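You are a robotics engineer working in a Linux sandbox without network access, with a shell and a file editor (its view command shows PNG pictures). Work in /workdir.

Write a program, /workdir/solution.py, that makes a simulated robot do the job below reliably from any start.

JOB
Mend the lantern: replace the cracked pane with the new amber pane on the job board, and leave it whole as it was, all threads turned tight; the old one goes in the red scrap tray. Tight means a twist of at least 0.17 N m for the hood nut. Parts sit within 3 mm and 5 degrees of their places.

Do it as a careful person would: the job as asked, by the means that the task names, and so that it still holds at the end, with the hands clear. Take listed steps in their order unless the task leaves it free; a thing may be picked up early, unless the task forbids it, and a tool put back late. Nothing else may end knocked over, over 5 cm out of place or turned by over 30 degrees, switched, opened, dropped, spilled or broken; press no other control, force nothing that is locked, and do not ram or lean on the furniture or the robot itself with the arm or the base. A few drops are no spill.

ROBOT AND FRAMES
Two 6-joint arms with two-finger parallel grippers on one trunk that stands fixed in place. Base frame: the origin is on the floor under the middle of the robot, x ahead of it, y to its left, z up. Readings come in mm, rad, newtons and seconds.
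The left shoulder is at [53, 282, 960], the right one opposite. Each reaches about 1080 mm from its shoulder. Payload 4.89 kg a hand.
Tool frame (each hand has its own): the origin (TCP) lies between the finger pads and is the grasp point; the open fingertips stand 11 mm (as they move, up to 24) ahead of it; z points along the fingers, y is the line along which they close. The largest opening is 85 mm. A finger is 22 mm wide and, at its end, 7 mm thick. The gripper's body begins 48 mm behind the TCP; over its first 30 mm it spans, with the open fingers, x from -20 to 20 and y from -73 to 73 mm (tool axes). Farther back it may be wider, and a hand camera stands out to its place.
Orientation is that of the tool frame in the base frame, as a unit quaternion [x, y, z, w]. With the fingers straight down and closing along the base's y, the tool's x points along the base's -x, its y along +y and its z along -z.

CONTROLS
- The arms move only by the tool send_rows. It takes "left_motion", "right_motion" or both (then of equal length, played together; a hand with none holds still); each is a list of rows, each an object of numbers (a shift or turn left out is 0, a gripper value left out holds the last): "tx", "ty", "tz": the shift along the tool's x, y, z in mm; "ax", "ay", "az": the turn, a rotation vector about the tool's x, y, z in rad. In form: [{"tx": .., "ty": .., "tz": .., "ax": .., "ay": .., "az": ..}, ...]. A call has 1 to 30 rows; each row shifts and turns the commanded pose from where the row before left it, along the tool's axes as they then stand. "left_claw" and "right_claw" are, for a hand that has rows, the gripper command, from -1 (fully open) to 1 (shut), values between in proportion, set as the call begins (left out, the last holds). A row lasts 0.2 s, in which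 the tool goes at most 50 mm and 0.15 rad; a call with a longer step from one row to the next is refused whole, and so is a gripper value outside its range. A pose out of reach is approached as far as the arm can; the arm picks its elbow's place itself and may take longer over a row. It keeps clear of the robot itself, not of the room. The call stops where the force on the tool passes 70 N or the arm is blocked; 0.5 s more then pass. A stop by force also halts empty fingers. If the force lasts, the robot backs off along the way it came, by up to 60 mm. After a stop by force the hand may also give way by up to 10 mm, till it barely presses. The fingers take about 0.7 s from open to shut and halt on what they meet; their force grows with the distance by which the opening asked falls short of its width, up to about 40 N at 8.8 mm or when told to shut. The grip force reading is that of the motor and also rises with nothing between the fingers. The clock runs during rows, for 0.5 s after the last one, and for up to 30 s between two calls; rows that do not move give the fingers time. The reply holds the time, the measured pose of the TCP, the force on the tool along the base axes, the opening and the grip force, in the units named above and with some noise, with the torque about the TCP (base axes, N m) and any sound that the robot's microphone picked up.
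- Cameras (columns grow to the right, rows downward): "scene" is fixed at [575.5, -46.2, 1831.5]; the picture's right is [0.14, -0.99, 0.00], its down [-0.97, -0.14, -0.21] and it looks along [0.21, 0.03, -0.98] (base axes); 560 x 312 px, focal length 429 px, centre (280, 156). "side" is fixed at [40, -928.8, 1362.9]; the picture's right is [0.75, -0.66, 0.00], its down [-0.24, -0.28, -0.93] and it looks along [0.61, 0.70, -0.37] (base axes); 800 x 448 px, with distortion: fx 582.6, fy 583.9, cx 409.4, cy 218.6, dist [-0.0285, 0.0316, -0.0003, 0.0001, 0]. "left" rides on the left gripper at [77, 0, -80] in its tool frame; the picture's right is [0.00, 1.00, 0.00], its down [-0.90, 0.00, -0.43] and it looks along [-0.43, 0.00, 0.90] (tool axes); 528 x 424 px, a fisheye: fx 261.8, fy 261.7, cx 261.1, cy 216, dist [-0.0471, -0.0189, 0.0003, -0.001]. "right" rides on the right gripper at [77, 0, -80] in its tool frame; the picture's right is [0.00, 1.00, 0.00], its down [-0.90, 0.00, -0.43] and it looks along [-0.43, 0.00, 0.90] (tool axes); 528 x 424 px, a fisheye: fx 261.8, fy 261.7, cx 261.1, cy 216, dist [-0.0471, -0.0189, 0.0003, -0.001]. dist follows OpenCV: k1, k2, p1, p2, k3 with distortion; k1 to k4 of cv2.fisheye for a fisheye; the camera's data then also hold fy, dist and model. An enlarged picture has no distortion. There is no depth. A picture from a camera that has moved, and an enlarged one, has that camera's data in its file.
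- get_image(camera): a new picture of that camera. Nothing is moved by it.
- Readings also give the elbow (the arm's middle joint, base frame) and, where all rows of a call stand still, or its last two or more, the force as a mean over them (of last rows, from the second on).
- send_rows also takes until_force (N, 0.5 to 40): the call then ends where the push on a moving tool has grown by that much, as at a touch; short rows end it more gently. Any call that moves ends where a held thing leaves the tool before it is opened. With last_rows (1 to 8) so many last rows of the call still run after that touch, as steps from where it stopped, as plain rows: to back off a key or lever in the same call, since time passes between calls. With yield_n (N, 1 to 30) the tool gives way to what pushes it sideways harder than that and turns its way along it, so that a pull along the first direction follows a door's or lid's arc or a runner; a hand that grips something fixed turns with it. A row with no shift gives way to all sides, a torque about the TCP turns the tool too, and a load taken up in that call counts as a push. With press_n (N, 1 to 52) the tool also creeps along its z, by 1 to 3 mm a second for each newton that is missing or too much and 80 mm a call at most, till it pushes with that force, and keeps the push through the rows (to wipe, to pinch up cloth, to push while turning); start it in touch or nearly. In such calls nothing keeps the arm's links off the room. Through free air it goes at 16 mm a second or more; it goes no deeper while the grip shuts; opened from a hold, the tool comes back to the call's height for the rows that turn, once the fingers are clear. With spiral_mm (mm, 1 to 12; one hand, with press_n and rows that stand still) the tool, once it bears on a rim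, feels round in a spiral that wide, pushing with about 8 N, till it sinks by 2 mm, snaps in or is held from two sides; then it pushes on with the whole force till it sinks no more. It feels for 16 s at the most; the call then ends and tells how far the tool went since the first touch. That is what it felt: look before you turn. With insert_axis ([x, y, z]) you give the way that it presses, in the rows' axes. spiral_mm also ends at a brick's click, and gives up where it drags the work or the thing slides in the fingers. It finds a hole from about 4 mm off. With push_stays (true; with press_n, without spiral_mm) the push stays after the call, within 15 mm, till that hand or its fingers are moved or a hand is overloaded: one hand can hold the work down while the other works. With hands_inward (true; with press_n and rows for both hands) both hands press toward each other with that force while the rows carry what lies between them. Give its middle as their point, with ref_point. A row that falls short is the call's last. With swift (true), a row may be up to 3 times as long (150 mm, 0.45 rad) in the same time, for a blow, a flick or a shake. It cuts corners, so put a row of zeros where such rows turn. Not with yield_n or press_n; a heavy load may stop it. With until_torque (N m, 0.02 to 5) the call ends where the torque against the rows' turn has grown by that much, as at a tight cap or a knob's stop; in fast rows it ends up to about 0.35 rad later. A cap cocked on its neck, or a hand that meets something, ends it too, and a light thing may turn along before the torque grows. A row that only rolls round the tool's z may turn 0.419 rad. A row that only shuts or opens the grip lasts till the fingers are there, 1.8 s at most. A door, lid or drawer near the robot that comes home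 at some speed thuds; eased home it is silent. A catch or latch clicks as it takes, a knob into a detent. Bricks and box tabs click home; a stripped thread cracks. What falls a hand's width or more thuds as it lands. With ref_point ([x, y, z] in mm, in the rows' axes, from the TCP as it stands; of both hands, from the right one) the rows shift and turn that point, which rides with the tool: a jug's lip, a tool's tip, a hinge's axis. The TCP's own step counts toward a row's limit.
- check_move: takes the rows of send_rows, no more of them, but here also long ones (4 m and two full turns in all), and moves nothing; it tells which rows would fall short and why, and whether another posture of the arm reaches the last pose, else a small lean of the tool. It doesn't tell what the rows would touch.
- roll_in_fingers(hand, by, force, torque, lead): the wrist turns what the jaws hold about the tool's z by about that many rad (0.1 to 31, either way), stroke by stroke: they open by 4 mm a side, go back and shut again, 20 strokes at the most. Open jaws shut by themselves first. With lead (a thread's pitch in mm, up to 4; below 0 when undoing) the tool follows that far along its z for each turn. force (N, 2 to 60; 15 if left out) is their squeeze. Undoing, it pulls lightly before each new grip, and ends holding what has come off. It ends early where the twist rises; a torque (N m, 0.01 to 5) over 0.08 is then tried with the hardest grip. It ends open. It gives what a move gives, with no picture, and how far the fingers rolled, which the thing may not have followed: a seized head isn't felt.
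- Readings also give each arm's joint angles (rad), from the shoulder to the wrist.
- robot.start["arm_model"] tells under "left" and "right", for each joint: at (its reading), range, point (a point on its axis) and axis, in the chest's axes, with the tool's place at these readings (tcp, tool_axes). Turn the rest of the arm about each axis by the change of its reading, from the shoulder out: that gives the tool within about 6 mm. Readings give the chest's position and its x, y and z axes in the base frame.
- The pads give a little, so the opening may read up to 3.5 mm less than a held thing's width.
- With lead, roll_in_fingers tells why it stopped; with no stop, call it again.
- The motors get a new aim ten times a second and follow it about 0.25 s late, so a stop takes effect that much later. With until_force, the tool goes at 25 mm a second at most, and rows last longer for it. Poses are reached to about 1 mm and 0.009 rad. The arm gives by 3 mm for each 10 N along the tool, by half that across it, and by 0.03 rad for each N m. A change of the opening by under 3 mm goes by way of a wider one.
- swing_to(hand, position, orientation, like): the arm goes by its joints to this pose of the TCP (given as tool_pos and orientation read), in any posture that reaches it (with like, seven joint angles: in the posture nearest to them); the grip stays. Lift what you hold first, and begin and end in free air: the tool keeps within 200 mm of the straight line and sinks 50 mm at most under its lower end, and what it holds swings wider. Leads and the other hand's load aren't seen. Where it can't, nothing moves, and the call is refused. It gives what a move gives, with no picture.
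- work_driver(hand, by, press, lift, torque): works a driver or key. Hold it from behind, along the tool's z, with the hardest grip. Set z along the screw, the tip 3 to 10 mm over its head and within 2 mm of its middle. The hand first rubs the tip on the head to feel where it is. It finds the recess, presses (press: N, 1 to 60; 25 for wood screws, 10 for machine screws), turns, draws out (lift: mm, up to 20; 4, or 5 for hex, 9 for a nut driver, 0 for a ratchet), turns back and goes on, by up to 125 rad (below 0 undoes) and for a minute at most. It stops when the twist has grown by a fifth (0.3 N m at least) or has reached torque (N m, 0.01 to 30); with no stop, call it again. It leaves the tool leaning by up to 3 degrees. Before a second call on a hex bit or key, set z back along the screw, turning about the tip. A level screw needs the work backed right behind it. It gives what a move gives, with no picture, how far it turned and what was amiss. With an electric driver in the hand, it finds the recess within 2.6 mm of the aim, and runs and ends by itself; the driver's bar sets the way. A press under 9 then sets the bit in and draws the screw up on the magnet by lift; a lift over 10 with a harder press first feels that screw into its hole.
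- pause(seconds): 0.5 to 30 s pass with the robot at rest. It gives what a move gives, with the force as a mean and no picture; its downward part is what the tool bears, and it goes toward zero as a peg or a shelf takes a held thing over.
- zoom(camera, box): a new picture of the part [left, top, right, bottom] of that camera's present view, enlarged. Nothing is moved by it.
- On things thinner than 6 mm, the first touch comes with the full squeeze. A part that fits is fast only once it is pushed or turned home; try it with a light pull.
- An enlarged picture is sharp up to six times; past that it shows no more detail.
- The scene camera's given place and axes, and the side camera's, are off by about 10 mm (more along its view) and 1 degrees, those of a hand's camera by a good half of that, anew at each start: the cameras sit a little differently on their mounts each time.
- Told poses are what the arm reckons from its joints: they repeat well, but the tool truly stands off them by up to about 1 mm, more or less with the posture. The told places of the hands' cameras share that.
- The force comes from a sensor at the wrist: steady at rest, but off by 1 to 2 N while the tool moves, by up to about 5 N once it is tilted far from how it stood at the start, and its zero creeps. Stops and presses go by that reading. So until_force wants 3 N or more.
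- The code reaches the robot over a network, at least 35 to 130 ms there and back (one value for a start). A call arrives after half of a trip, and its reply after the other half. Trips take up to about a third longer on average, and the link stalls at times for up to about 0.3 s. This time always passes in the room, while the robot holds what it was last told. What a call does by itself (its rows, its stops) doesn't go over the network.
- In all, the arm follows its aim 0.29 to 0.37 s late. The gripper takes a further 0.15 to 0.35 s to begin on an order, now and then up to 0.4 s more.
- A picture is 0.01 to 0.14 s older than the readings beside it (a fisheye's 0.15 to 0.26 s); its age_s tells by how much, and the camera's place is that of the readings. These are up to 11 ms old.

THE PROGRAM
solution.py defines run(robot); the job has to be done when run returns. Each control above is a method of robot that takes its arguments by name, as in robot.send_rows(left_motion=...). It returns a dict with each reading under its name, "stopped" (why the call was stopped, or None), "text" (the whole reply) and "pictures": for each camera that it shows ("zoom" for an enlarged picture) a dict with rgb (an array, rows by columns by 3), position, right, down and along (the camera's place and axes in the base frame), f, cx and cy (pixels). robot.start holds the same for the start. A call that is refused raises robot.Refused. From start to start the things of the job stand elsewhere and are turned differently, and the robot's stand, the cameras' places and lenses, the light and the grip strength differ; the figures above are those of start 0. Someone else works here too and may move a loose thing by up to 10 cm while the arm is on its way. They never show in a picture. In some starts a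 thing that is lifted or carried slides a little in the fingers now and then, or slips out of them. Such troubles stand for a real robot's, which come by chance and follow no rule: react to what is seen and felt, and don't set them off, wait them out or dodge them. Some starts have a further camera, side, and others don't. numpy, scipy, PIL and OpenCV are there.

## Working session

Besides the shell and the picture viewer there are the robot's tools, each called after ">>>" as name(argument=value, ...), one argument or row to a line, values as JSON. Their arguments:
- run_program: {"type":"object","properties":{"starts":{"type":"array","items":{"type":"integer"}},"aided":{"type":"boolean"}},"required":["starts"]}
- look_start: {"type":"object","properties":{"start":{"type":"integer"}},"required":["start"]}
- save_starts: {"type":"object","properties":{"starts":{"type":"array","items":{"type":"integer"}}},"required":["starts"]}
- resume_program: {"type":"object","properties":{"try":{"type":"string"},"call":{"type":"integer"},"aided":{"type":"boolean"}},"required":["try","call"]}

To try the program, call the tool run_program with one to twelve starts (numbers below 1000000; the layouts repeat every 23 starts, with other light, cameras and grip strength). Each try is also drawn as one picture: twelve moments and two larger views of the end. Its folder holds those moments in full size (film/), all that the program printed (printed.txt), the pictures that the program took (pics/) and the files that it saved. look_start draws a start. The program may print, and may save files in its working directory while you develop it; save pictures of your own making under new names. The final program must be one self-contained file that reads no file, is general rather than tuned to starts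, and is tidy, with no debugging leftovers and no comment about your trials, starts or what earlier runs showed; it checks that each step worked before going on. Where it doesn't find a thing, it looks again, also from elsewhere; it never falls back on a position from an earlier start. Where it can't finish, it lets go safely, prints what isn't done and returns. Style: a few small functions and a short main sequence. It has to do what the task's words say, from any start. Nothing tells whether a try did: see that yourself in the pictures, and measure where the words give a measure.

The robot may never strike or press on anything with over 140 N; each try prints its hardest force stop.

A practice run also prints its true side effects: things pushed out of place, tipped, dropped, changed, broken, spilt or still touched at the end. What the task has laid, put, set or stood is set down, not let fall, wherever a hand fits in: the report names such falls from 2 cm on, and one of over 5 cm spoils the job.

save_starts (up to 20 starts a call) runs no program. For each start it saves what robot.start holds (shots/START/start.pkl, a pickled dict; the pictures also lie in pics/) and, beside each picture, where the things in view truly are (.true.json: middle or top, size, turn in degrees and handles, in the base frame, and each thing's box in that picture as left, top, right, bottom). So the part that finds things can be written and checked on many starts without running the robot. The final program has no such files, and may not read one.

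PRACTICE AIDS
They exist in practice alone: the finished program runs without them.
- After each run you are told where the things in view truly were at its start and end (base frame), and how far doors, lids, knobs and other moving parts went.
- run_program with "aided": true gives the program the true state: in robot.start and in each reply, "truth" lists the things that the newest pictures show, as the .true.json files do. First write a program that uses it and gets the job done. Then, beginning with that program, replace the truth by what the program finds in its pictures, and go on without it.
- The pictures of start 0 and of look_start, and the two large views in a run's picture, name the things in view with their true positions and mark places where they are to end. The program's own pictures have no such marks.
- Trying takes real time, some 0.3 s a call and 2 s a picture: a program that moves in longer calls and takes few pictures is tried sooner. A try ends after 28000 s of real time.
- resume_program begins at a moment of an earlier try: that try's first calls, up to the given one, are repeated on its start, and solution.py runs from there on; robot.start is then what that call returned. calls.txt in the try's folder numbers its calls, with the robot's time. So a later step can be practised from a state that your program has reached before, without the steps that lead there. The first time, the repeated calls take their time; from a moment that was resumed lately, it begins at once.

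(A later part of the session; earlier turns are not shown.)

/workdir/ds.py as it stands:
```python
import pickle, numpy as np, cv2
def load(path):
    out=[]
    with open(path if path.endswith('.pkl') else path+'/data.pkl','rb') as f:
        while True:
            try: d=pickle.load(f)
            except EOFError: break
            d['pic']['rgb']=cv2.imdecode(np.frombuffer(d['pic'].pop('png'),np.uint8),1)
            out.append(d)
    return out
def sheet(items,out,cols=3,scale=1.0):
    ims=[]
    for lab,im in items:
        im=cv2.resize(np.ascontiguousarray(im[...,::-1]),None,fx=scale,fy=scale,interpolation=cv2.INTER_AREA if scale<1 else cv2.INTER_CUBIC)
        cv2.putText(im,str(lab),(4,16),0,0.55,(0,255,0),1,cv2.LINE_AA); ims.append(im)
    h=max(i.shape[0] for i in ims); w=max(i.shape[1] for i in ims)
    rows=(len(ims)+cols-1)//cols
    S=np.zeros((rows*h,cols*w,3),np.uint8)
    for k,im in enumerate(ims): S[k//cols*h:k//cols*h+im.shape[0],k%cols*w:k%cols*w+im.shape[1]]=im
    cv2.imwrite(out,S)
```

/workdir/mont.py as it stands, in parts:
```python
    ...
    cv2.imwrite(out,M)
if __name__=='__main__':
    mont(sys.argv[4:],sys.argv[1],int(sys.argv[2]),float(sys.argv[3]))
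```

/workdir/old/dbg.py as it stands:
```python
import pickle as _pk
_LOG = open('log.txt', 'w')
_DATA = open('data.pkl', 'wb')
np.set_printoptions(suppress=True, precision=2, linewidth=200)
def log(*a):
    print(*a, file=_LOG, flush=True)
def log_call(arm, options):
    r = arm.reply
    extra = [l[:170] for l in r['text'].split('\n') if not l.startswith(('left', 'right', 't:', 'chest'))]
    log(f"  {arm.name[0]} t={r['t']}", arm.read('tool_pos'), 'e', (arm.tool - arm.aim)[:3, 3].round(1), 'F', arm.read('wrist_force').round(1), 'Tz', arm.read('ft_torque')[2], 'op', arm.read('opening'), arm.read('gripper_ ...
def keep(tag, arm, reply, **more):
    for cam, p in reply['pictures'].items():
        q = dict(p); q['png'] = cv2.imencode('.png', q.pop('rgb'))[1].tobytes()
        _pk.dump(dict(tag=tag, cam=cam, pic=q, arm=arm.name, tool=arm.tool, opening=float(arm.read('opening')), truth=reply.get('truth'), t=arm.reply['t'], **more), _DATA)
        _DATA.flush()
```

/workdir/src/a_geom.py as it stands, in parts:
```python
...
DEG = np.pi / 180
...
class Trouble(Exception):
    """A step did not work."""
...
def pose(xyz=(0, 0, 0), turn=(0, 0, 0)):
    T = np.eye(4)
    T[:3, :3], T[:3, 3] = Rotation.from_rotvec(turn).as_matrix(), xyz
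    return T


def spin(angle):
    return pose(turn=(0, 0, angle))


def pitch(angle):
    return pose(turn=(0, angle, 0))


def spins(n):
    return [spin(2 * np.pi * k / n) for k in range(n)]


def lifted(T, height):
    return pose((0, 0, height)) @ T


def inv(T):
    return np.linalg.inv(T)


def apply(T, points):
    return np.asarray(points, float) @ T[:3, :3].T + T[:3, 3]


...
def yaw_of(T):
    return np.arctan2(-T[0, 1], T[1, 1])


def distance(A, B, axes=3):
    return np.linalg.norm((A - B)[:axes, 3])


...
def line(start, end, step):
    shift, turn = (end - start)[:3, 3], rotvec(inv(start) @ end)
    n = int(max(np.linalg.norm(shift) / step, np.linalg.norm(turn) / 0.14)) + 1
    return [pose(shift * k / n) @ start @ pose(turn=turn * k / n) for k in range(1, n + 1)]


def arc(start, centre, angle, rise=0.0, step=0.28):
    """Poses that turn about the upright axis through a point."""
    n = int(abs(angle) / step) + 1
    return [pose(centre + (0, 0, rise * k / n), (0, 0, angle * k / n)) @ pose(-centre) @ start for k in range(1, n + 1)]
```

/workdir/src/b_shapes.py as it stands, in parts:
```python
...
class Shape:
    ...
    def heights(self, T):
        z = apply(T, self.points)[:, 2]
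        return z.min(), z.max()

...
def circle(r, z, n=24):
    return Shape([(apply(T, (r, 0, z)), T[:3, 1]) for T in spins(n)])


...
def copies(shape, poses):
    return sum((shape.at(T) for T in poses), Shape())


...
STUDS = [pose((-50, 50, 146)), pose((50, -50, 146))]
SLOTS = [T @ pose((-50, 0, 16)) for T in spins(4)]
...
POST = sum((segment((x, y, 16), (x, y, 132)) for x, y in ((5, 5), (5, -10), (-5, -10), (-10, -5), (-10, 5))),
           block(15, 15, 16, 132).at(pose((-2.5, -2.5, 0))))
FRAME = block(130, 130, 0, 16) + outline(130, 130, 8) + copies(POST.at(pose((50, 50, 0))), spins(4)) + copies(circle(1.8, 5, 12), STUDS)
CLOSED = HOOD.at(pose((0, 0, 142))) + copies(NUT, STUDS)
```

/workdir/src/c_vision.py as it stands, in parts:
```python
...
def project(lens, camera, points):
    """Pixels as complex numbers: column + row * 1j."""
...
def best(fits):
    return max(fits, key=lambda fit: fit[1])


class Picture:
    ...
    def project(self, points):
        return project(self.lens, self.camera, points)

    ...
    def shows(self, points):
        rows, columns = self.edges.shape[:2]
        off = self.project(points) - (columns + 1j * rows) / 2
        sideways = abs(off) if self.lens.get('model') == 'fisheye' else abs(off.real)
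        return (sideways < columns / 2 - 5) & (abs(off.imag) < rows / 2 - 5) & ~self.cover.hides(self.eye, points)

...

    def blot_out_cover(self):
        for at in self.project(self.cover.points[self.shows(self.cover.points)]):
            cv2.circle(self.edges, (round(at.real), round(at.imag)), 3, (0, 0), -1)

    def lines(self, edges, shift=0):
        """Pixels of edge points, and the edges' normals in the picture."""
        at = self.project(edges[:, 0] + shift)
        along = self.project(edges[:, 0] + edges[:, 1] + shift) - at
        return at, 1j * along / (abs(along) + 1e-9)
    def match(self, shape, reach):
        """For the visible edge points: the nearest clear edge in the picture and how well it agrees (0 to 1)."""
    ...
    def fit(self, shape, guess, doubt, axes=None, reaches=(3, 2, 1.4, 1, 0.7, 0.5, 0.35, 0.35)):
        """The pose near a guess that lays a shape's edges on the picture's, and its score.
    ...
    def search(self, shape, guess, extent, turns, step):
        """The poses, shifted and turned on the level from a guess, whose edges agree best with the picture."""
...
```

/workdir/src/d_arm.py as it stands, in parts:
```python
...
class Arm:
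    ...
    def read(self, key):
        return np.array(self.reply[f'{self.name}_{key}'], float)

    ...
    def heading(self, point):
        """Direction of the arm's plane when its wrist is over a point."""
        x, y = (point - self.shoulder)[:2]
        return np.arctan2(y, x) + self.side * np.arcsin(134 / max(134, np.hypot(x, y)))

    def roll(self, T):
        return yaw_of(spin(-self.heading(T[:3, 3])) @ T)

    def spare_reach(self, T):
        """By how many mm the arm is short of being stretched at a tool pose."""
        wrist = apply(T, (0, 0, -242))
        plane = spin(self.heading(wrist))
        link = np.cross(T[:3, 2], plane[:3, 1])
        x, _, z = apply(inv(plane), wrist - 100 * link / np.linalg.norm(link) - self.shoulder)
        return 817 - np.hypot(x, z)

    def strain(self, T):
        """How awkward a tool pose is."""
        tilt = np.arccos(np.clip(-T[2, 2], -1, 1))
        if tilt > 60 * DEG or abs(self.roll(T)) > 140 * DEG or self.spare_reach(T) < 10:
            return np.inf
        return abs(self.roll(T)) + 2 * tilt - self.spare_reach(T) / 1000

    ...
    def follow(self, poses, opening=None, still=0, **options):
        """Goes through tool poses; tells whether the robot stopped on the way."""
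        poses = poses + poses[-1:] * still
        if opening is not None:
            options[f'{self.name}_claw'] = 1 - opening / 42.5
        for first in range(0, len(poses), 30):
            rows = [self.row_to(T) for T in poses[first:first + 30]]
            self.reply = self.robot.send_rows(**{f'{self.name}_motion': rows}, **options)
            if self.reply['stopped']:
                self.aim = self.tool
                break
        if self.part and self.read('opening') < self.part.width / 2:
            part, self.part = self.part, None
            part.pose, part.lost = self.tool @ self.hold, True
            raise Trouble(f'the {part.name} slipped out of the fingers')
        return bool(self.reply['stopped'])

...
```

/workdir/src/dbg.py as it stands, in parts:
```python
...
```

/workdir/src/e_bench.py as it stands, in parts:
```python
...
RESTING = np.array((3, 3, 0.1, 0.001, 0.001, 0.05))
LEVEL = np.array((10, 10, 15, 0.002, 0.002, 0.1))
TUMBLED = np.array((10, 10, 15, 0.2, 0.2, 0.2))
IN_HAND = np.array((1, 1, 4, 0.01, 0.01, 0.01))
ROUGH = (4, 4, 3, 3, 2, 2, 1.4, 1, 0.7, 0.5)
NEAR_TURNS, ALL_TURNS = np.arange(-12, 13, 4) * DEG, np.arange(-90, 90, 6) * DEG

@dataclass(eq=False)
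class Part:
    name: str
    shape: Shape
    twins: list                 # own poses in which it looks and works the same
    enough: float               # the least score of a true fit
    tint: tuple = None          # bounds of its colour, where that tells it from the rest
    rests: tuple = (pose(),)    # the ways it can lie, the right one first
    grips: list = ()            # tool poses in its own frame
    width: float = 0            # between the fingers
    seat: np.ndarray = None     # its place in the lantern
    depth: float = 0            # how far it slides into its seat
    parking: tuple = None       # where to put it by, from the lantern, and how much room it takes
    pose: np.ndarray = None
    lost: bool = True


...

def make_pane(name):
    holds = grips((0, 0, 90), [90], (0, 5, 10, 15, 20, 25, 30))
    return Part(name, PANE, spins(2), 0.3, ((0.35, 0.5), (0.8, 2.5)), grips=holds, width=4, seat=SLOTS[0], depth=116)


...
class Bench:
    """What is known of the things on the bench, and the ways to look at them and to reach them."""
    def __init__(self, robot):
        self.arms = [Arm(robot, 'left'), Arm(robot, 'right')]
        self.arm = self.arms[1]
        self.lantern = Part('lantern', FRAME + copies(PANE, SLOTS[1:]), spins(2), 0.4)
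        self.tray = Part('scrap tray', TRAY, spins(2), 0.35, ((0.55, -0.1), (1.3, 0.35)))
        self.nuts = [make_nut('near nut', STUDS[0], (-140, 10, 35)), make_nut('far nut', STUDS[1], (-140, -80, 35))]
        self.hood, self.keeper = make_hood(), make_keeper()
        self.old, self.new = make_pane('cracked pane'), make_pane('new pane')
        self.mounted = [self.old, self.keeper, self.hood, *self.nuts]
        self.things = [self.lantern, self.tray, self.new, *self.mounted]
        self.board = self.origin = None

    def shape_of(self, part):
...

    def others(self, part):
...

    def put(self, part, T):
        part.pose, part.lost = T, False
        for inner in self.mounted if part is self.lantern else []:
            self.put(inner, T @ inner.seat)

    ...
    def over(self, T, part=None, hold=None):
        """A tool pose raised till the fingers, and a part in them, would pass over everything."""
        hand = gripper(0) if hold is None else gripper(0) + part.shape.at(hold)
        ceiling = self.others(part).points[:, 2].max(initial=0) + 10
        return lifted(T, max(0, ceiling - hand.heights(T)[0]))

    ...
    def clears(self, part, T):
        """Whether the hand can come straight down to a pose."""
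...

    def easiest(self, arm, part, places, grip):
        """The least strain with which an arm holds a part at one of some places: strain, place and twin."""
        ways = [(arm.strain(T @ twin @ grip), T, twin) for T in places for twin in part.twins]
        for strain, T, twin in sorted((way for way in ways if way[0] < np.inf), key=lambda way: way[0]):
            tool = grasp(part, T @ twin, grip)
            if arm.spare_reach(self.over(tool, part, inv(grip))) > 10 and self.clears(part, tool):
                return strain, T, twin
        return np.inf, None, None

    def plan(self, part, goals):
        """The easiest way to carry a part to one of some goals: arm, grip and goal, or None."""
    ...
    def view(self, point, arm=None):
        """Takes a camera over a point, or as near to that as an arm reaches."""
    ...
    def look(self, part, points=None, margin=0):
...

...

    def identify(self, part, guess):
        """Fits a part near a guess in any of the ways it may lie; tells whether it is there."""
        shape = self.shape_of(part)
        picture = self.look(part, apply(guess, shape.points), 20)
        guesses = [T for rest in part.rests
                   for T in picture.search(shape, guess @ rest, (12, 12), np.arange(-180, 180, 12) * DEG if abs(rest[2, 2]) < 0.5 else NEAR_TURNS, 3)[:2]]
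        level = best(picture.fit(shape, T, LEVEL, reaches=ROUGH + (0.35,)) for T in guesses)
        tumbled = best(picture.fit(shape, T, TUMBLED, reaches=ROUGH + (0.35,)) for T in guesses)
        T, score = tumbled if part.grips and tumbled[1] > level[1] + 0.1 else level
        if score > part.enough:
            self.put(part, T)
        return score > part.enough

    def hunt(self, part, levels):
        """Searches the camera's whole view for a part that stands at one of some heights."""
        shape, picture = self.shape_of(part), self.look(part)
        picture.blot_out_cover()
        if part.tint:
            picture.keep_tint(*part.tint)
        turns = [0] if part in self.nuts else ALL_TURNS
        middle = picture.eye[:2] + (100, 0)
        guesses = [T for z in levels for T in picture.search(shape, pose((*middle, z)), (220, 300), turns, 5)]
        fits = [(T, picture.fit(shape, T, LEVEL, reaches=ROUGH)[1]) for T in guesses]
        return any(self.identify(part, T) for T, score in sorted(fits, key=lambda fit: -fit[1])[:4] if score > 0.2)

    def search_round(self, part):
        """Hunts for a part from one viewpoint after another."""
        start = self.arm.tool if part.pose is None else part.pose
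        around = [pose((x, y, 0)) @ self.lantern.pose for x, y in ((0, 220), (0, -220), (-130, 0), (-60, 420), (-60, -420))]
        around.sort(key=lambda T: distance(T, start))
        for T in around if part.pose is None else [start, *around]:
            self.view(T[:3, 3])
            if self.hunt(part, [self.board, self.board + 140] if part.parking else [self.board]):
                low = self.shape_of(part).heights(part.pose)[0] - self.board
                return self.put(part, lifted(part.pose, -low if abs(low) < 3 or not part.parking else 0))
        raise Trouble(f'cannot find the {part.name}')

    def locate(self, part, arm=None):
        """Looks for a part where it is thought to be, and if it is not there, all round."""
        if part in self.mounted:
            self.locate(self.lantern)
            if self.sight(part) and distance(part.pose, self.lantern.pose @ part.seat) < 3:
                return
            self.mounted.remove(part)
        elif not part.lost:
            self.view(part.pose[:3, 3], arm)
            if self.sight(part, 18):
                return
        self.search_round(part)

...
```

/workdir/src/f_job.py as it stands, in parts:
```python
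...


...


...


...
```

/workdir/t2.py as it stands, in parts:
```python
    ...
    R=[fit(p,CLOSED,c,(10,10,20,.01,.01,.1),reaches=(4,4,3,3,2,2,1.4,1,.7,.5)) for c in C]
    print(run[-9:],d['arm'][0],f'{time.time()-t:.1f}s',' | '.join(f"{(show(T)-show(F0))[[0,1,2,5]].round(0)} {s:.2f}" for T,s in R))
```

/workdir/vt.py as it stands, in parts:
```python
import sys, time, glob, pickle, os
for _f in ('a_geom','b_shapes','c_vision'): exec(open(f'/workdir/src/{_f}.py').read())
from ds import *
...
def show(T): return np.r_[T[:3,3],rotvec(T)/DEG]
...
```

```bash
    bench.lantern.shape = FRAME + copies(PANE, [slot for slot in SLOTS if slot is not bench.old.seat])
    bench.put(bench.lantern, bench.lantern.pose)
    bench.locate(bench.tray)


# ---------------------------------------------------------------- taking and placing

OFFSETS = [pose((x, y, 0)) for x, y in ((0, 0), (0, 0), (1, 0), (-1, 0), (0, 1), (0, -1), (1, 1), (-1, -1), (1, -1), (-1, 1))]


def reach_round(bench, arm, part, grip):
    """Takes a close look at a part and brings the open fingers round it."""
    def above(clearance):
        T = grasp(part, part.pose, grip)
        return lifted(T, part.shape.heights(part.pose)[1] + clearance - gripper(0).heights(T)[0])

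    bench.travel(arm, above(40), part.width + 16)
    if not bench.sight(part):
        raise Trouble(f'the {part.name} is no longer where it was')
    arm.settle(above(8))
    if arm.feel(grasp(part, part.pose, grip)):
        raise Trouble(f'the fingers bumped into something at the {part.name}')


def lift_out(bench, arm, part, height, force, step):
    """Lifts a gripped part, unless it is stuck."""
    low, bench.origin, arm.part = arm.aim, arm.tool @ arm.hold, part
    if part in bench.mounted:
        bench.mounted.remove(part)
    if arm.feel(lifted(low, height), force, step):
        arm.move(low)
        arm.release(part.width + 16)
        raise Trouble(f'the {part.name} is stuck')


def pick(bench, arm, part, grip):
    reach_round(bench, arm, part, grip)
    hold = inv(arm.tool) @ part.pose
    arm.grip(part)
    arm.hold = hold
    lift_out(bench, arm, part, 25, 8, 5)


def lower(bench, goal):
    """Carries the held part over a goal and lowers it till it bears."""
    arm = bench.arm
    bench.travel(arm, lifted(goal, 16) @ inv(arm.hold))
    if not arm.feel(lifted(goal, -20) @ inv(arm.hold), 3, 2.5):
        raise Trouble(f'nothing bears the {arm.part.name}')


def set_down(bench, goal):
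    part = bench.arm.part
    lower(bench, goal)
    bench.arm.release(part.width + 16)
    bench.put(part, goal)


def way_for(bench, part, *choices):
    """The plan for the first list of goals that a part can be carried to."""
    for goals in choices:
        if way := bench.plan(part, goals):
            return way
    raise Trouble(f'no hand can get at the {part.name}')


def park(bench, part):
    """Puts a part by on the board, right way up or as near to that as one grip allows."""
    spot = bench.free_spot(part)
    if on_stud(bench, part):
        arm = unscrew(bench, part)
        goal = spot @ spin(arm.heading(spot[:3, 3]))
    else:
        arm, grip, goal = way_for(bench, part, *([spot @ T @ rest for T in spins(4)] for rest in part.rests))
        pick(bench, arm, part, grip)
    set_down(bench, goal)


def scrap(bench, pane):
    """Stands a pane aslant at one end of the tray and lets its top edge down on a finger."""
    slant = 30 * DEG
    bench.locate(bench.tray)
    feet = [bench.tray.pose @ T @ pose((-75, 0, 5)) for T in spins(4)[1::2]]
    arm, grip, goal = way_for(bench, pane, [foot @ pitch(slant) for foot in feet])
    pick(bench, arm, pane, grip)
    lower(bench, goal)
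    arm.release(40)
    foot, path = goal @ pitch(-slant), []
    bench.put(pane, foot @ pose((0, 0, 1)) @ pitch(90 * DEG))
    for angle in np.linspace(slant + 9 * DEG, 86 * DEG, 20):
        edge = apply(pitch(angle), (0, 0, 115))
        point = edge + apply(pitch(slant), (-21, 0, 21.5 - min(28, (edge[2] - 8) / np.cos(slant))))
        path.append(pose(apply(foot, point), rotvec(arm.aim)))
    arm.follow(path, until_force=5)
    arm.feel(arm.aim @ pose((0, 0, -12)), 4, 3)


def fit_in(bench, part):
    """Sets a part into its seat, feeling round a little where it catches."""
    way = bench.plan(part, [bench.lantern.pose @ part.seat])
    if way is None and part.parking:
        return park(bench, part)
    if way is None:
        raise Trouble(f'no hand can get at the {part.name}')
    arm, grip, _ = way
    bench.locate(bench.lantern, arm)
    bench.sight_studs()
    pick(bench, arm, part, grip)
    seat = bench.lantern.pose @ part.seat
    bench.travel(arm, lifted(seat, part.depth + 14) @ inv(arm.hold))
    for offset in OFFSETS:
        bench.sight_held()
        T = offset @ seat @ inv(arm.hold)
        arm.settle(lifted(T, part.depth + 5))
        touched = arm.feel(lifted(T, part.depth - 8), 4, 2) or arm.feel(lifted(T, -8), 5)
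        if touched and distance(arm.tool, T) < min(part.depth / 2, 8):
            arm.release(part.width + 20)
            bench.mounted.append(part)
            return bench.put(part, seat)
        arm.move(lifted(T, part.depth + 12), still=1)
    raise Trouble(f'the {part.name} does not go into its seat')


# ---------------------------------------------------------------- the nuts

Stroke = namedtuple('Stroke', 'arm grip yaw half step')


def on_stud(bench, part):
    return part in bench.nuts and min(distance(part.pose, bench.lantern.pose @ seat) for seat in STUDS) < 9


def stroke_at(bench, foot):
    """How to turn a nut there: the arm, its grip, its yaw at mid stroke, half the stroke and a row's share of it."""
    arm = max(bench.arms, key=lambda a: a.spare_reach(hand_pose(foot, 0)) - 5 * a.side)
    for lean, half in np.array([(0, 150), (12, 65), (16, 60), (22, 50), (28, 40)]) * DEG:
        grip = hand_pose((0, 0, 7.8 + 11 * np.sin(lean)), 0, lean)
        yaw = arm.heading(foot) - (0.15 * arm.side if lean else 0)
        poses = [pose(foot + (0, 0, z), (0, 0, yaw + turn)) @ grip for z, turn in ((14, -half), (14, half), (62, 0))]
        if min(map(arm.spare_reach, poses)) > 10:
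            return Stroke(arm, grip, yaw, half, 0.28 if lean else 0.41)
    raise Trouble('a nut is out of reach')


def turn(stroke, axis, angle, opening=None, **options):
    """Swings the hand about a thread's axis; with shut fingers it follows the thread's pitch of 1 mm."""
    arm = stroke.arm
    rise = 0 if opening else angle / (2 * np.pi)
    step = 0.28 if 'until_torque' in options else stroke.step
    return arm.follow([arm.aim] + arc(arm.aim, axis, angle, rise, step), opening, swift=True, **options)


def follows_pull(arm):
    """Pulls lightly at the gripped nut; if the thread holds it, goes back."""
    low, height = arm.aim, arm.tool[2, 3]
    arm.move(lifted(low, 3), still=1)
    if arm.tool[2, 3] - height > 1.4:
        return True
    arm.follow([low])
    return False


def unscrew(bench, nut):
    """Turns a nut off its stud; gives the arm that then holds it."""
    stroke = stroke_at(bench, nut.pose[:3, 3])
    arm = stroke.arm
    nut.pose = pose(nut.pose[:3, 3], (0, 0, stroke.yaw))
    reach_round(bench, arm, nut, stroke.grip)
    axis = nut.pose[:3, 3]
    for count in range(int(8 * np.pi / stroke.half)):
        turn(stroke, axis, -stroke.half * (2 if count else 1), 34)
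        turn(stroke, axis, 2 * stroke.half, 0, still=1)
        if follows_pull(arm):
            arm.hold = inv(stroke.grip)
            lift_out(bench, arm, nut, 10, 4, 2)
            arm.follow(arc(arm.aim, axis, -stroke.half, 10, stroke.step), swift=True)
            return arm
    raise Trouble(f'the {nut.name} does not come off')


def start_thread(bench, stroke, nut):
    """Sets the held nut on its stud and turns it till the thread holds; gives the thread's axis."""
    arm = stroke.arm

    def hand(foot, height, angle):
        return pose(foot + (0, 0, height), (0, 0, stroke.yaw + angle)) @ inv(arm.hold)

    foot = (bench.lantern.pose @ nut.seat)[:3, 3]
    bench.travel(arm, hand(foot, 45, 0))
    arm.follow(arc(arm.aim, foot, stroke.half, -20, stroke.step), swift=True, still=2)
    for offset in OFFSETS:
        bench.sight_held()
        foot = apply(offset, bench.sight_stud(nut.seat))
        arm.settle(hand(foot, 10, stroke.half))
        arm.feel(hand(foot, -2, stroke.half), 3, 1.5)
        arm.move(lifted(arm.aim, -1))
        turn(stroke, foot, -2 * stroke.half, still=2)
        if not follows_pull(arm):
            arm.part = None
            return foot
        lift_out(bench, arm, nut, 10, 4, 2)
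        arm.follow(arc(arm.aim, foot, 2 * stroke.half, 10, stroke.step), swift=True, still=2)
    raise Trouble(f'the thread of the {nut.name} does not catch')


def tighten(stroke, axis, nut):
    """Turns a seated nut on in small steps; gives the greatest twist reached."""
    arm = stroke.arm

    def twist():
        return arm.read('ft_torque')[2] + np.cross(arm.tool[:3, 3] - axis, arm.read('wrist_force'))[2] / 1000

    arm.release(34)
    arm.follow(arc(arm.aim, axis, 0.3 - arm.roll(arm.aim) - arm.heading(axis) + stroke.yaw, 0, stroke.step), swift=True)
    arm.settle(pose(axis, (0, 0, stroke.yaw + 0.3)) @ stroke.grip)
    zero, greatest = twist(), 0
    arm.grip(nut)
    for _ in range(14):
        arm.follow(arc(arm.aim, axis, -0.04))
        greatest = max(greatest, twist() - zero)
        if greatest > 0.27:
            break
    arm.release(34)
    return greatest


def screw_on(bench, nut):
    bench.locate(bench.lantern)
    stroke = stroke_at(bench, (bench.lantern.pose @ nut.seat)[:3, 3])
    _, _, twin = bench.easiest(stroke.arm, nut, [nut.pose], stroke.grip)
    if twin is None or on_stud(bench, nut):
        return park(bench, nut)
    nut.pose = nut.pose @ twin
    pick(bench, stroke.arm, nut, stroke.grip)
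    axis = start_thread(bench, stroke, nut)
    bench.put(nut, pose(axis))
    for _ in range(int(7 * np.pi / stroke.half)):
        turn(stroke, axis, 2 * stroke.half, 34)
        if turn(stroke, axis, -2 * stroke.half, 0, until_torque=0.12):
            break
    if not any(tighten(stroke, axis, nut) > 0.21 for _ in range(3)):
        raise Trouble(f'the {nut.name} does not get tight')
    bench.mounted.append(nut)


# ---------------------------------------------------------------- the job

def is_off(bench, part):
    low, high = part.shape.heights(pose())
    return part.shape.heights(part.pose)[1] < bench.board + high - low + 16


def is_scrapped(bench, pane):
    return bool((abs(apply(inv(bench.tray.pose) @ pane.pose, PANE.points) - (0, 0, 15)) < (76, 86, 17)).all())


def is_on(bench, part):
    return part in bench.mounted


def let_go(bench):
    """Puts a held part back where it came from, opens the fingers and lifts the hand clear."""
    arm = bench.arm
    try:
        if arm.part:
            set_down(bench, bench.origin)
    except Trouble as trouble:
        print(trouble)
    arm.release(min(85, arm.read('opening') + 12))
    arm.follow(line(arm.aim, bench.over(arm.aim), 12), until_force=15)


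def persist(bench, part, work, done):
    """Works on a part, looking afresh after each go, till it is seen to be done."""
    for _ in range(7):
        try:
            bench.locate(part)
            if done(bench, part):
                return
            work(bench, part)
        except Trouble as trouble:
            print(trouble)
            let_go(bench)
    raise Trouble(f'giving up on the {part.name}')


def run(robot):
    bench = Bench(robot)
    near, far = bench.nuts
    steps = ([(part, park, is_off) for part in (far, near, bench.hood, bench.keeper)] + [(bench.old, scrap, is_scrapped)]
             + [(part, fit_in, is_on) for part in (bench.new, bench.keeper, bench.hood)]
             + [(nut, screw_on, is_on) for nut in (near, far)])
    try:
        survey(bench)
        while steps:
            persist(bench, *steps[0])
            steps.pop(0)
        bench.rest()
        print('The lantern is mended.')
    except (Trouble, robot.Refused) as trouble:
        let_go(bench)
        print(f'{trouble}; not done:', ', '.join(f'{work.__name__} {part.name}' for part, work, _ in steps))
EOF
cat > src/dbg.py <<'EOF'


# ======== debug hooks
import pickle as _pk, time as _time, traceback as _tb
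_LOG = open('log.txt', 'w'); _DATA = open('data.pkl', 'wb'); _S = dict(n=0, truth=None, bench=None)
np.set_printoptions(suppress=True, precision=2, linewidth=200)
def log(*a): print(*a, file=_LOG, flush=True)
def _show(T): return None if T is None else np.r_[T[:3, 3], rotvec(T) / DEG].round(1)
_TN = {'near nut': 'hood nut', 'far nut': 'hood nut', 'hood': 'lantern hood', 'keeper': 'brass keeper', 'cracked pane': 'cracked pane', 'new pane': 'amber pane', 'scrap tray': 'red scrap tray'}
def _err(part, T):
    ts = [t for t in _S['truth'] or [] if t['name'] == _TN.get(part.name)]
    if not ts or T is None: return ''
    P = apply(T, part.shape.points); c = (P.min(0) + P.max(0)) / 2
    t = min(ts, key=lambda t: np.linalg.norm(np.array(t.get('centre', t.get('top'))) - c))
    return f"err {(c - t.get('centre', t.get('top'))).round(1)} tyaw {t['yaw']} tilt {t.get('tilt')}"
def _wrap(owner, name, after, before=None):
    f = owner[name] if isinstance(owner, dict) else getattr(owner, name)
    def g(*a, **k):
        if before: before(*a, **k)
        r = f(*a, **k)
        if after: after(r, *a, **k)
        return r
    g.__name__ = name
    if isinstance(owner, dict): owner[name] = g
    else: setattr(owner, name, g)
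class _Robot:
    def __init__(self, r): self.r, self.start, self.Refused = r, r.start, r.Refused
    def send_rows(self, **k):
        r = self.r.send_rows(**k); n = 'left' if 'left_motion' in k else 'right'
        extra = [l[:110] for l in r['text'].split('\n') if not l.startswith(('left', 'right', 't:', 'chest'))]
        log(f"    {n[0]} t={r['t']} n={len(k[n + '_motion'])}", r[n + '_tool_pos'], 'F', r[n + '_wrist_force'], 'Tz', r[n + '_ft_torque'][2], 'op', r[n + '_opening'],
            {q[-6:]: round(float(v), 2) for q, v in k.items() if 'motion' not in q} or '', extra or '')
        return r
    def _pic(self, r):
        _S['truth'] = r.get('truth'); _S['n'] += 1; _S['scores'] = []
        b = _S['bench']; arm = b.arm
        q = dict(next(iter(r['pictures'].values()))); q['png'] = cv2.imencode('.png', q.pop('rgb'))[1].tobytes()
        tag = '/'.join(f.name for f in _tb.extract_stack()[-14:-2] if f.name not in ('g', 'picture', 'look', '<genexpr>', 'run', 'persist', '_run'))[-60:]
        _pk.dump(dict(n=_S['n'], tag=tag, pic=q, arm=arm.name, tool=arm.tool, camera=arm.camera, opening=float(arm.read('opening')), truth=r.get('truth'), t=arm.reply['t'], board=b.board,
                      poses={p.name: p.pose for p in b.things}, mounted=[p.name for p in b.mounted], held=arm.part and arm.part.name, hold=arm.hold), _DATA); _DATA.flush()
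        return r
    def get_image(self, **k): return self._pic(self.r.get_image(**k))
    def zoom(self, **k): return self._pic(self.r.zoom(**k))
def _sc(): return f"#{_S['n']} " + ' '.join(f'{s:.2f}' for s in sorted(_S['scores'])[::-1][:4])
_G = globals()
_wrap(Picture, 'fit', lambda r, *a, **k: _S['scores'].append(r[1]))
_wrap(Bench, '__init__', lambda r, b, *a: _S.update(bench=b))
_wrap(Bench, 'sight', lambda r, b, p, *a: log('  sight', p.name, r, _sc(), _show(p.pose), _err(p, p.pose)))
_wrap(Bench, 'identify', lambda r, b, p, g: log('  identify', p.name, r, _sc(), _show(g), '->', _show(p.pose), _err(p, p.pose) if r else ''), lambda *a: log('  (hunt', _sc()))
_wrap(Bench, 'hunt', lambda r, b, p, *a: log('  hunt', p.name, r, _sc()))
_wrap(Bench, 'sight_held', lambda r, b: log('  held', b.arm.part.name, _sc(), _show(b.arm.hold @ inv(_S['hold'])), _err(b.arm.part, b.arm.tool @ b.arm.hold)), lambda b: _S.update(hold=b.arm.hold))
_wrap(Bench, 'sight_stud', lambda r, b, seat: log('  stud', _sc(), r, (r - (b.lantern.pose @ seat)[:3, 3]).round(1)))
_wrap(Bench, 'free_spot', lambda r, b, p: log('  spot', p.name, _S['n'], (r - b.lantern.pose)[:3, 3].round(0)))
_wrap(Bench, 'plan', lambda r, b, p, *a: log('  plan', p.name, r and (r[0].name, _show(inv(p.pose @ r[1])[[0, 1, 2, 3]] * 1)[3:], 'yaw/tilt', *[(round(yaw_of(T @ r[1]) / DEG), round(np.arccos(min(1, -(T @ r[1])[2, 2])) / DEG)) for T in (p.pose, r[2])], _show(r[2])), f"{_time.process_time() - _S['t0']:.1f}s"), lambda *a: _S.update(t0=_time.process_time()))
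_wrap(_G, 'calibrate', lambda r, b, arm: log('  calibrated', arm.name, _show(inv(_S['cam']) @ arm.camera), _show(b.lantern.pose), _err(b.hood, b.hood.pose)), lambda b, arm: _S.update(cam=arm.camera))
_wrap(_G, 'touch_height', lambda r, b, arm: log('  board', b.board))
_wrap(_G, 'shows_crack', lambda r, *a: log('  crack', r))
_wrap(_G, 'stroke_at', lambda r, *a: log('  stroke', r.arm.name, round(r.yaw / DEG), round(r.half / DEG)))
_wrap(_G, 'follows_pull', lambda r, *a: log('  pull', r))
_wrap(_G, 'tighten', lambda r, *a: (log('  twist', r), print('twist', round(r, 2))))
_wrap(_G, 'persist', None, lambda b, p, w, d: log('==', w.__name__, p.name))
_wrap(Trouble, '__init__', lambda r, e, m: log('TROUBLE', m))
_run = run
def run(robot):
    try: _run(_Robot(robot))
    except Exception: log(_tb.format_exc()); raise
    finally: print('t', _S['bench'].arm.reply['t'], 'pics', _S['n'], 'cpu', round(_time.process_time()))
EOF
cat > mk.sh <<'EOF'
#!/bin/bash
cd /workdir; cat src/[a-f]_*.py > solution.py; [ "$1" = final ] || cat src/dbg.py >> solution.py; python3 -m py_compile solution.py && wc -l solution.py
EOF
rm src/geom.py src/vision.py src/motion.py src/aided.py; ./mk.sh; python3 --version
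```

```text
1108 solution.py
Python 3.13.15
```

```bash
cd /workdir && cat > t9.py <<'EOF'
from vt import *
for _f in ('d_arm','e_bench','f_job'): exec(open(f'/workdir/src/{_f}.py').read())
class R: start=pickle.load(open('shots/0/start.pkl','rb'))
def rep(b,p,goals,lab=''):
    t=time.time(); r=b.plan(p,goals)
    print('  ',lab,p.name,r and (r[0].name,*[(round(yaw_of(T@r[1])/DEG),round(np.arccos(min(1,-(T@r[1])[2,2]))/DEG)) for T in (p.pose,r[2])],apply(r[1],(0,0,18)).round(0)),f'{time.time()-t:.1f}s'); return r
def bench(y):
    b=Bench(R); b.board=755; F=pose((825,y,755)); b.put(b.lantern,F); b.put(b.tray,F@pose((20,-290,0))); b.put(b.new,F@pose((40,200,0))); return b,F
if __name__=='__main__':
  for y in (-50,0,100):
    print(y); b,F=bench(y)
    for n in b.nuts:
        s=stroke_at(b,n.pose[:3,3]); print('  ',s.arm.name,s.yaw/DEG,s.half/DEG); b.mounted.remove(n); b.put(n,F@pose((*n.parking[:2],0)))
    for p in (b.hood,b.keeper):
        r=rep(b,p,[F@pose((*p.parking[:2],0))@T for T in spins(4)]); b.mounted.remove(p); b.put(p,r[2])
    r=rep(b,b.old,[b.tray.pose@T@pose((-75,0,5))@pitch(30*DEG) for T in spins(4)[1::2]]); print(show(r[2])); b.mounted.remove(b.old); b.put(b.old,r[2]@pitch(60*DEG))
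    for p in (b.new,b.keeper,b.hood):
        rep(b,p,[F@p.seat]); b.mounted.append(p); b.put(p,F@p.seat)
    for n in b.nuts:
        s=stroke_at(b,(F@n.seat)[:3,3]); e=b.easiest(s.arm,n,[n.pose],s.grip); print('  ',e[0],yaw_of(e[2])/DEG)
    n=b.nuts[0]; spot=F@pose((-140,10,0))
    for at in ((-140,10),(-82,0),(-90,80),(0,85),(20,-90),(100,100)):
      for k,rest in enumerate(n.rests):
        b.put(n,F@pose((*at,0),(0,0,0.5))@rest)
        for j,g in enumerate(n.rests):
            if b.plan(n,[spot@T@g for T in spins(4)]): rep(b,n,[spot@T@g for T in spins(4)],f'{at} {k}->{j}'); break
        else: print('  ',at,k,'none')
      if y: break
EOF
time python3 t9.py
```

```text
-50
   right 21.133526135459697 150.0
   right 21.22936452897456 65.0
    hood ('left', (0, 10), (0, 10), array([ 0.,  0., 43.])) 0.4s
    keeper ('left', (0, 0), (0, 0), array([ -0., -50.,   8.])) 0.4s
    cracked pane ('right', (90, 0), (0, 30), array([ 0.,  0., 90.])) 0.3s
[ 845.   -265.    760.     23.51   23.51  -87.75]
    new pane ('left', (-90, 0), (-90, 0), array([ 0.,  0., 90.])) 0.2s
    keeper ('left', (0, 0), (0, 0), array([ 0., 50.,  8.])) 0.4s
    hood ('left', (0, 10), (0, 10), array([ 0.,  0., 43.])) 0.4s
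   -0.09453043498356582 15.000000000000002
   0.15012585897325087 15.000000000000002
   (-140, 10) 0->0 near nut ('left', (-31, 0), (-30, 0), array([0., 0., 9.])) 0.4s
   (-140, 10) 1->1 near nut ('right', (29, 0), (0, 0), array([0., 0., 9.])) 0.1s
   (-140, 10) 2->1 near nut ('right', (14, 35), (90, 55), array([ 6., -0.,  9.])) 0.1s
0
   left -17.78168743937109 150.0
   right 24.403398649221522 65.0
    hood ('left', (0, 10), (0, 10), array([ 0.,  0., 43.])) 0.4s
    keeper ('left', (0, 0), (0, 0), array([ -0., -50.,   8.])) 0.4s
    cracked pane ('right', (90, 0), (0, 30), array([ 0.,  0., 90.])) 0.3s
[ 845.   -215.    760.     23.51   23.51  -87.75]
    new pane ('left', (-90, 0), (-90, 0), array([ 0.,  0., 90.])) 0.2s
    keeper ('left', (0, 0), (0, 0), array([ 0., 50.,  8.])) 0.4s
    hood ('left', (0, 10), (0, 10), array([ 0.,  0., 43.])) 0.3s
   -0.05540094612247802 -30.00000000000003
   0.1978910713307045 15.000000000000002
   (-140, 10) 0->0 near nut ('left', (-16, 0), (-30, 0), array([0., 0., 9.])) 0.4s
   (-140, 10) 1->1 near nut ('right', (29, 0), (0, 0), array([0., 0., 9.])) 0.1s
   (-140, 10) 2->1 near nut ('left', (-16, 35), (90, 55), array([ 6., -0.,  9.])) 0.1s
   (-82, 0) 0->0 near nut ('left', (-1, 25), (-30, 25), array([0., 0., 9.])) 0.4s
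   (-82, 0) 1->1 near nut ('right', (29, 60), (0, 0), array([0., 0., 9.])) 0.1s
   (-82, 0) 2 none
   (-90, 80) 0->0 near nut ('left', (-16, 15), (-30, 15), array([ 0., -0.,  9.])) 0.4s
   (-90, 80) 1->1 near nut ('left', (29, 60), (0, 0), array([0., 0., 9.])) 0.1s
   (-90, 80) 2->1 near nut ('left', (-16, 35), (90, 55), array([ 6., -0.,  9.])) 0.1s
   (0, 85) 0->0 near nut ('left', (-91, 15), (-30, 15), array([ 0., -0.,  9.])) 0.3s
   (0, 85) 1->1 near nut ('left', (29, 60), (0, 0), array([0., 0., 9.])) 0.1s
   (0, 85) 2->1 near nut ('left', (-91, 35), (90, 55), array([ 6., -0.,  9.])) 0.1s
   (20, -90) 0->0 near nut ('right', (89, 15), (30, 15), array([ 0., -0.,  9.])) 0.3s
   (20, -90) 1 none
   (20, -90) 2 none
   (100, 100) 0->0 near nut ('left', (-61, 25), (-30, 25), array([0., 0., 9.])) 0.2s
   (100, 100) 1->1 near nut ('left', (29, 60), (0, 0), array([0., 0., 9.])) 0.0s
   (100, 100) 2->1 near nut ('left', (-61, 35), (90, 55), array([ 6., -0.,  9.])) 0.1s
100
   left -10.59129728682959 150.0
   left -24.403398649221522 65.0
    hood ('left', (0, 10), (0, 10), array([ 0.,  0., 43.])) 0.3s
    keeper ('left', (0, 0), (0, 0), array([ 0., 50.,  8.])) 0.3s
    cracked pane ('right', (90, 10), (0, 31), array([ 0.,  0., 90.])) 0.3s
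[ 845.   -115.    760.     23.51   23.51  -87.75]
    new pane ('left', (90, 0), (-90, 0), array([ 0.,  0., 90.])) 0.2s
    keeper ('left', (0, 0), (0, 0), array([ 0., 50.,  8.])) 0.3s
    hood ('left', (0, 10), (0, 10), array([ 0.,  0., 43.])) 0.3s
   -0.2236408135408953 -15.000000000000046
   0.30946957609819553 -15.000000000000046
   (-140, 10) 0->0 near nut ('left', (-16, 0), (-15, 0), array([0., 0., 9.])) 0.4s
   (-140, 10) 1->1 near nut ('right', (29, 0), (0, 0), array([0., 0., 9.])) 0.1s
   (-140, 10) 2->1 near nut ('left', (-16, 35), (90, 55), array([ 6., -0.,  9.])) 0.1s
real	0m15.091s
user	0m15.114s
sys	0m0.076s
```

```bash
cd /workdir && cat > ed.py <<'EOF'
def sub(f,*pairs):
    p=f'/workdir/src/{f}.py'; s=open(p).read()
    for a,b in zip(pairs[::2],pairs[1::2]):
        assert s.count(a)==1,(f,a,s.count(a)); s=s.replace(a,b)
    open(p,'w').write(s)
def redef(f,name,new):
    """replace a function or method by name"""
    import re
    p=f'/workdir/src/{f}.py'; L=open(p).read().split('\n')
    i=[k for k,l in enumerate(L) if re.match(rf'\s*def {name}\(',l)]; assert len(i)==1,(name,i); i=i[0]
    ind=len(L[i])-len(L[i].lstrip()); j=i+1
    while j<len(L) and (not L[j].strip() or len(L[j])-len(L[j].lstrip())>ind): j+=1
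    k=j
    while not L[k-1].strip(): k-=1
    L[i:(k if new else j)]=new.strip('\n').split('\n') if new else []
    open(p,'w').write('\n'.join(L))
EOF
python3 - <<'EOF'
from ed import *
redef('c_vision','blot_out_cover','''
    def blot_out_cover(self):
        """Wipes out the edges that known things account for."""
        edges = self.cover.edges[self.shows(self.cover.points)]
        ends = self.project(edges[:, :1] + edges[:, 1:] * [[-2], [2]])
        for (a, b), scale in zip(ends, self.scale(edges[:, 0])):
            cv2.line(self.edges, (round(a.real), round(a.imag)), (round(b.real), round(b.imag)), (0, 0), int(3 + 2 * scale))
''')
sub('b_shapes'," + copies(POST.at(pose((50, 50, 0))), spins(4)) + copies(circle(1.8, 5, 12), STUDS)"," + copies(POST.at(pose((50, 50, 0))), spins(4))")
sub('d_arm',"""            part.pose, part.lost = self.tool @ self.hold, True
""","""            part.fell_at = self.tool
""","return abs(self.roll(T)) + 2 * tilt","return abs(self.roll(T) + 0.1 * self.side) + 2 * tilt")
sub('e_bench',"    lost: bool = True\n","    fell_at: np.ndarray = None\n",
"part.pose, part.lost = T, False","part.pose, part.fell_at = T, None",
"self.board = self.origin = None","self.board = None",
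"def make_pane(name):","def make_pane(name, rest):",
"((0.35, 0.5), (0.8, 2.5)), grips=holds, width=4, seat=SLOTS[0], depth=116)","((0.35, 0.5), (0.8, 2.5)), (rest,), holds, 4, SLOTS[0], 116)",
"make_pane('cracked pane'), make_pane('new pane')","make_pane('cracked pane', pose((0, 0, 2)) @ pitch(90 * DEG)), make_pane('new pane', pose())",
"""ceiling = self.others(part).points[:, 2].max(initial=0) + 10""","""ceiling = self.others(part).points[:, 2].max(initial=0) + 10""",
"if arm.spare_reach(self.over(tool, part, inv(grip))) > 10 and self.clears(part, tool):",
"""in_reach = arm.spare_reach(self.over(tool, part, inv(grip))) > 10
            if in_reach and distance(tool, T @ twin @ grip) < 9 and self.clears(part, tool):""")
redef('e_bench','plan','''
    def plan(self, part, start, goals):
        """The easiest way to carry a part from a pose to one of some goals, or None."""
        least, way = np.inf, None
        for arm in self.arms:
            for grip in part.grips:
                first, _, before = self.easiest(arm, part, [start], grip)
                second, goal, after = self.easiest(arm, part, goals if first < least else [], grip)
                if first + second < least:
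                    least, way = first + second, Way(arm, after @ grip, start @ before @ inv(after), goal)
        return way
''')
sub('e_bench',"\n\n@dataclass","\nWay = namedtuple('Way', 'arm grip start goal')\n\n\n@dataclass")
redef('e_bench','sight','''
    def sight(self, part):
        """Fits a resting part where it is thought to be; tells whether it is there."""
        T, score = self.look(part, apply(part.pose, part.shape.points), 8).fit(part.shape, part.pose, RESTING)
        if score > part.enough:
            self.put(part, T)
        return score > part.enough
''')
redef('e_bench','identify','''
    def identify(self, part, guess):
        """Fits a part near a guess, in any of the ways it may lie; tells whether it is there."""
        shape = self.shape_of(part)
        picture = self.look(part, apply(guess, shape.points), 20)
        picture.blot_out_cover()
        if part in self.nuts:
            ground = pose((*apply(guess, (0, 0, 9))[:2], shape.heights(guess)[0]))
            starts = [(ground @ rest, spins_of) for rest, spins_of in zip(part.rests, ([0], 2 * ALL_TURNS, [0]))]
        else:
            starts = [(guess, NEAR_TURNS)]
        guesses = [T for start, turns in starts for T in picture.search(shape, start, (15, 15), turns, 3)[:2]]
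        level, tumbled = (best(picture.fit(shape, T, doubt, reaches=ROUGH + FINE) for T in guesses) for doubt in (LEVEL, TUMBLED))
        T, score = tumbled if part.parking and tumbled[1] > level[1] + 0.1 else level
        if self.board and T is level[0]:
            afloat = shape.heights(T)[0] - self.board
            if abs(afloat) < 3 or not part.seat is not None:
                T, score = picture.fit(shape, lifted(T, -afloat), RESTING)
        if score > part.enough:
            self.put(part, T)
        return score > part.enough
''')
sub('e_bench',"if abs(afloat) < 3 or not part.seat is not None:","if abs(afloat) < 3 or part.seat is None:",
"[(ground @ rest, spins_of) for rest, spins_of in zip(part.rests, ([0], 2 * ALL_TURNS, [0]))]","zip((ground @ rest for rest in part.rests), ([0], 2 * ALL_TURNS, [0]))",
"ROUGH = (4, 4, 3, 3, 2, 2, 1.4, 1, 0.7, 0.5)","ROUGH, FINE = (4, 4, 3, 3, 2, 2, 1.4, 1, 0.7, 0.5), (0.35, 0.35)",
"picture.search(shape, pose((*middle, z)), (220, 300), turns, 5)]","picture.search(shape, pose((*middle, z)) @ part.rests[0], (220, 300), turns, 5)]")
redef('e_bench','search_round','''
    def search_round(self, part):
        """Hunts for a part from one viewpoint after another."""
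        first = [] if part.fell_at is None else [part.fell_at]
        around = [pose((x, y, 0)) @ self.lantern.pose for x, y in ((0, 220), (0, -220), (-130, 0), (-60, 420), (-60, -420))]
        for T in first + sorted(around, key=lambda T: distance(T, (first or [self.arm.tool])[0])):
            self.view(T[:3, 3])
            if self.hunt(part, [self.board, self.board + 140] if part.parking else [self.board]):
                return
        raise Trouble(f'cannot find the {part.name}')
''')
sub('e_bench',"""        elif not part.lost:
            self.view(part.pose[:3, 3], arm)
            if self.sight(part, 18):
                return
""","""        if part.pose is not None:
            self.view(part.pose[:3, 3], arm)
            if self.identify(part, part.pose):
                return
""")
sub('f_job',"low, bench.origin, arm.part = arm.aim, arm.tool @ arm.hold, part","low, arm.part = arm.aim, part",
"set_down(bench, bench.origin)","set_down(bench, arm.part.pose)","for _ in range(7):","for _ in range(9):",
"arc(arm.aim, axis, 0.3 - arm.roll(arm.aim) - arm.heading(axis) + stroke.yaw, 0, stroke.step)","arc(arm.aim, axis, 0.3 - yaw_of(spin(-stroke.yaw) @ arm.aim), 0, stroke.step)",
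"stroke.half, -20, stroke.step)","stroke.half, -15, stroke.step)","2 * stroke.half, 10, stroke.step)","2 * stroke.half, 15, stroke.step)",
"""    arm, grip, goal = way_for(bench, pane, [foot @ pitch(slant) for foot in feet])
    pick(bench, arm, pane, grip)
""","""    arm, grip, pane.pose, goal = way_for(bench, pane, [foot @ pitch(slant) for foot in feet])
    pick(bench, arm, pane, grip)
""",
"""        arm, grip, goal = way_for(bench, part, *([spot @ T @ rest for T in spins(4)] for rest in part.rests))
""","""        choices = []
        for rest in part.rests:
            goals = [spot @ T @ rest for T in spins(4)]
            choices.append([goal for goal in goals if not choices or bench.plan(part, goal, choices[-1])])
        arm, grip, part.pose, goal = way_for(bench, part, *choices)
""",
"bench.plan(part, goals):","bench.plan(part, part.pose, goals):",
"way = bench.plan(part, [bench.lantern.pose @ part.seat])","way = bench.plan(part, part.pose, [bench.lantern.pose @ part.seat])",
"    arm, grip, _ = way\n","    arm, grip, part.pose, _ = way\n")
s=open('src/dbg.py').read()
import re
s=re.sub(r"_wrap\(Bench, 'plan'.*\n","""_wrap(Bench, 'plan', lambda r, b, p, s, g: s is not None and log('  plan', p.name, r and (r.arm.name, *[(round(yaw_of(T @ r.grip) / DEG), round(np.arccos(min(1, -(T @ r.grip)[2, 2])) / DEG)) for T in (r.start, r.goal)], _show(r.goal))))\n""",s)
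open('src/dbg.py','w').write(s)
s=open('t9.py').read()
s=s.replace("r=b.plan(p,goals)","r=b.plan(p,p.pose,goals)").replace("for T in (p.pose,r[2])","for T in (r.start,r.goal)").replace("r[2]","r.goal")
s=s[:s.index("        for j,g in enumerate")]+"""        choices=[]
        for g in n.rests: choices.append([G for T in spins(4) for G in [spot@T@g] if not choices or b.plan(n,G,choices[-1])])
        for j,goals in enumerate(choices):
            if b.plan(n,n.pose,goals): rep(b,n,goals,f'{at} {k}->{j} {[len(c) for c in choices]}'); break
        else: print('  ',at,k,'none')
      if y: break
"""
open('t9.py','w').write(s.replace("(-50,0,100)","(0,100)"))
EOF
python3 t9.py | grep -v "^\[" ; ./mk.sh
```

```text
0
   left -17.78168743937109 150.0
   right 24.403398649221522 65.0
    hood ('left', (0, 10), (0, 10), array([ 0.,  0., 43.])) 0.6s
    keeper ('left', (0, 0), (0, 0), array([ -0., -50.,   8.])) 0.5s
    cracked pane ('right', (90, 0), (0, 30), array([ 0.,  0., 90.])) 0.4s
    new pane ('left', (-90, 0), (-90, 0), array([ 0.,  0., 90.])) 0.2s
    keeper ('left', (0, 0), (0, 0), array([ 0., 50.,  8.])) 0.5s
    hood ('left', (0, 10), (0, 10), array([ 0.,  0., 43.])) 0.4s
   -0.155400946122478 -30.00000000000003
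   0.2648735382220619 29.999999999999996
   (-140, 10) 0->0 [4, 2, 0] near nut ('left', (-31, 0), (-30, 0), array([0., 0., 9.])) 0.5s
   (-140, 10) 1->1 [4, 2, 0] near nut ('right', (29, 0), (90, 15), array([0., 0., 9.])) 0.1s
   (-140, 10) 2 none
   (-82, 0) 0->0 [4, 2, 0] near nut ('left', (-1, 25), (-30, 25), array([0., 0., 9.])) 0.5s
   (-82, 0) 1 none
   (-82, 0) 2 none
   (-90, 80) 0->0 [4, 2, 0] near nut ('left', (-16, 15), (-30, 15), array([ 0., -0.,  9.])) 0.4s
   (-90, 80) 1 none
   (-90, 80) 2 none
   (0, 85) 0->0 [4, 2, 0] near nut ('left', (-91, 15), (-30, 15), array([ 0., -0.,  9.])) 0.3s
   (0, 85) 1 none
   (0, 85) 2 none
   (20, -90) 0->0 [4, 2, 0] near nut ('right', (89, 15), (30, 15), array([0., 0., 9.])) 0.3s
   (20, -90) 1 none
   (20, -90) 2 none
   (100, 100) 0->0 [4, 2, 0] near nut ('left', (-61, 25), (-30, 25), array([0., 0., 9.])) 0.2s
   (100, 100) 1 none
   (100, 100) 2 none
100
   left -10.59129728682959 150.0
   left -24.403398649221522 65.0
    hood ('left', (0, 10), (0, 10), array([ 0.,  0., 43.])) 0.4s
    keeper ('left', (0, 0), (0, 0), array([ -0., -50.,   8.])) 0.3s
    cracked pane ('right', (90, 10), (0, 31), array([ 0.,  0., 90.])) 0.3s
    new pane ('left', (-90, 0), (-90, 0), array([ 0.,  0., 90.])) 0.2s
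    keeper ('left', (0, 0), (0, 0), array([ 0., 50.,  8.])) 0.4s
    hood ('left', (0, 10), (0, 10), array([ 0.,  0., 43.])) 0.3s
   -0.12364081354089529 -15.000000000000046
   0.21662639266491923 -30.00000000000003
   (-140, 10) 0->0 [4, 2, 0] near nut ('left', (-16, 0), (-15, 0), array([0., 0., 9.])) 0.5s
   (-140, 10) 1->1 [4, 2, 0] near nut ('right', (29, 0), (90, 15), array([0., 0., 9.])) 0.1s
   (-140, 10) 2 none
1119 solution.py
```

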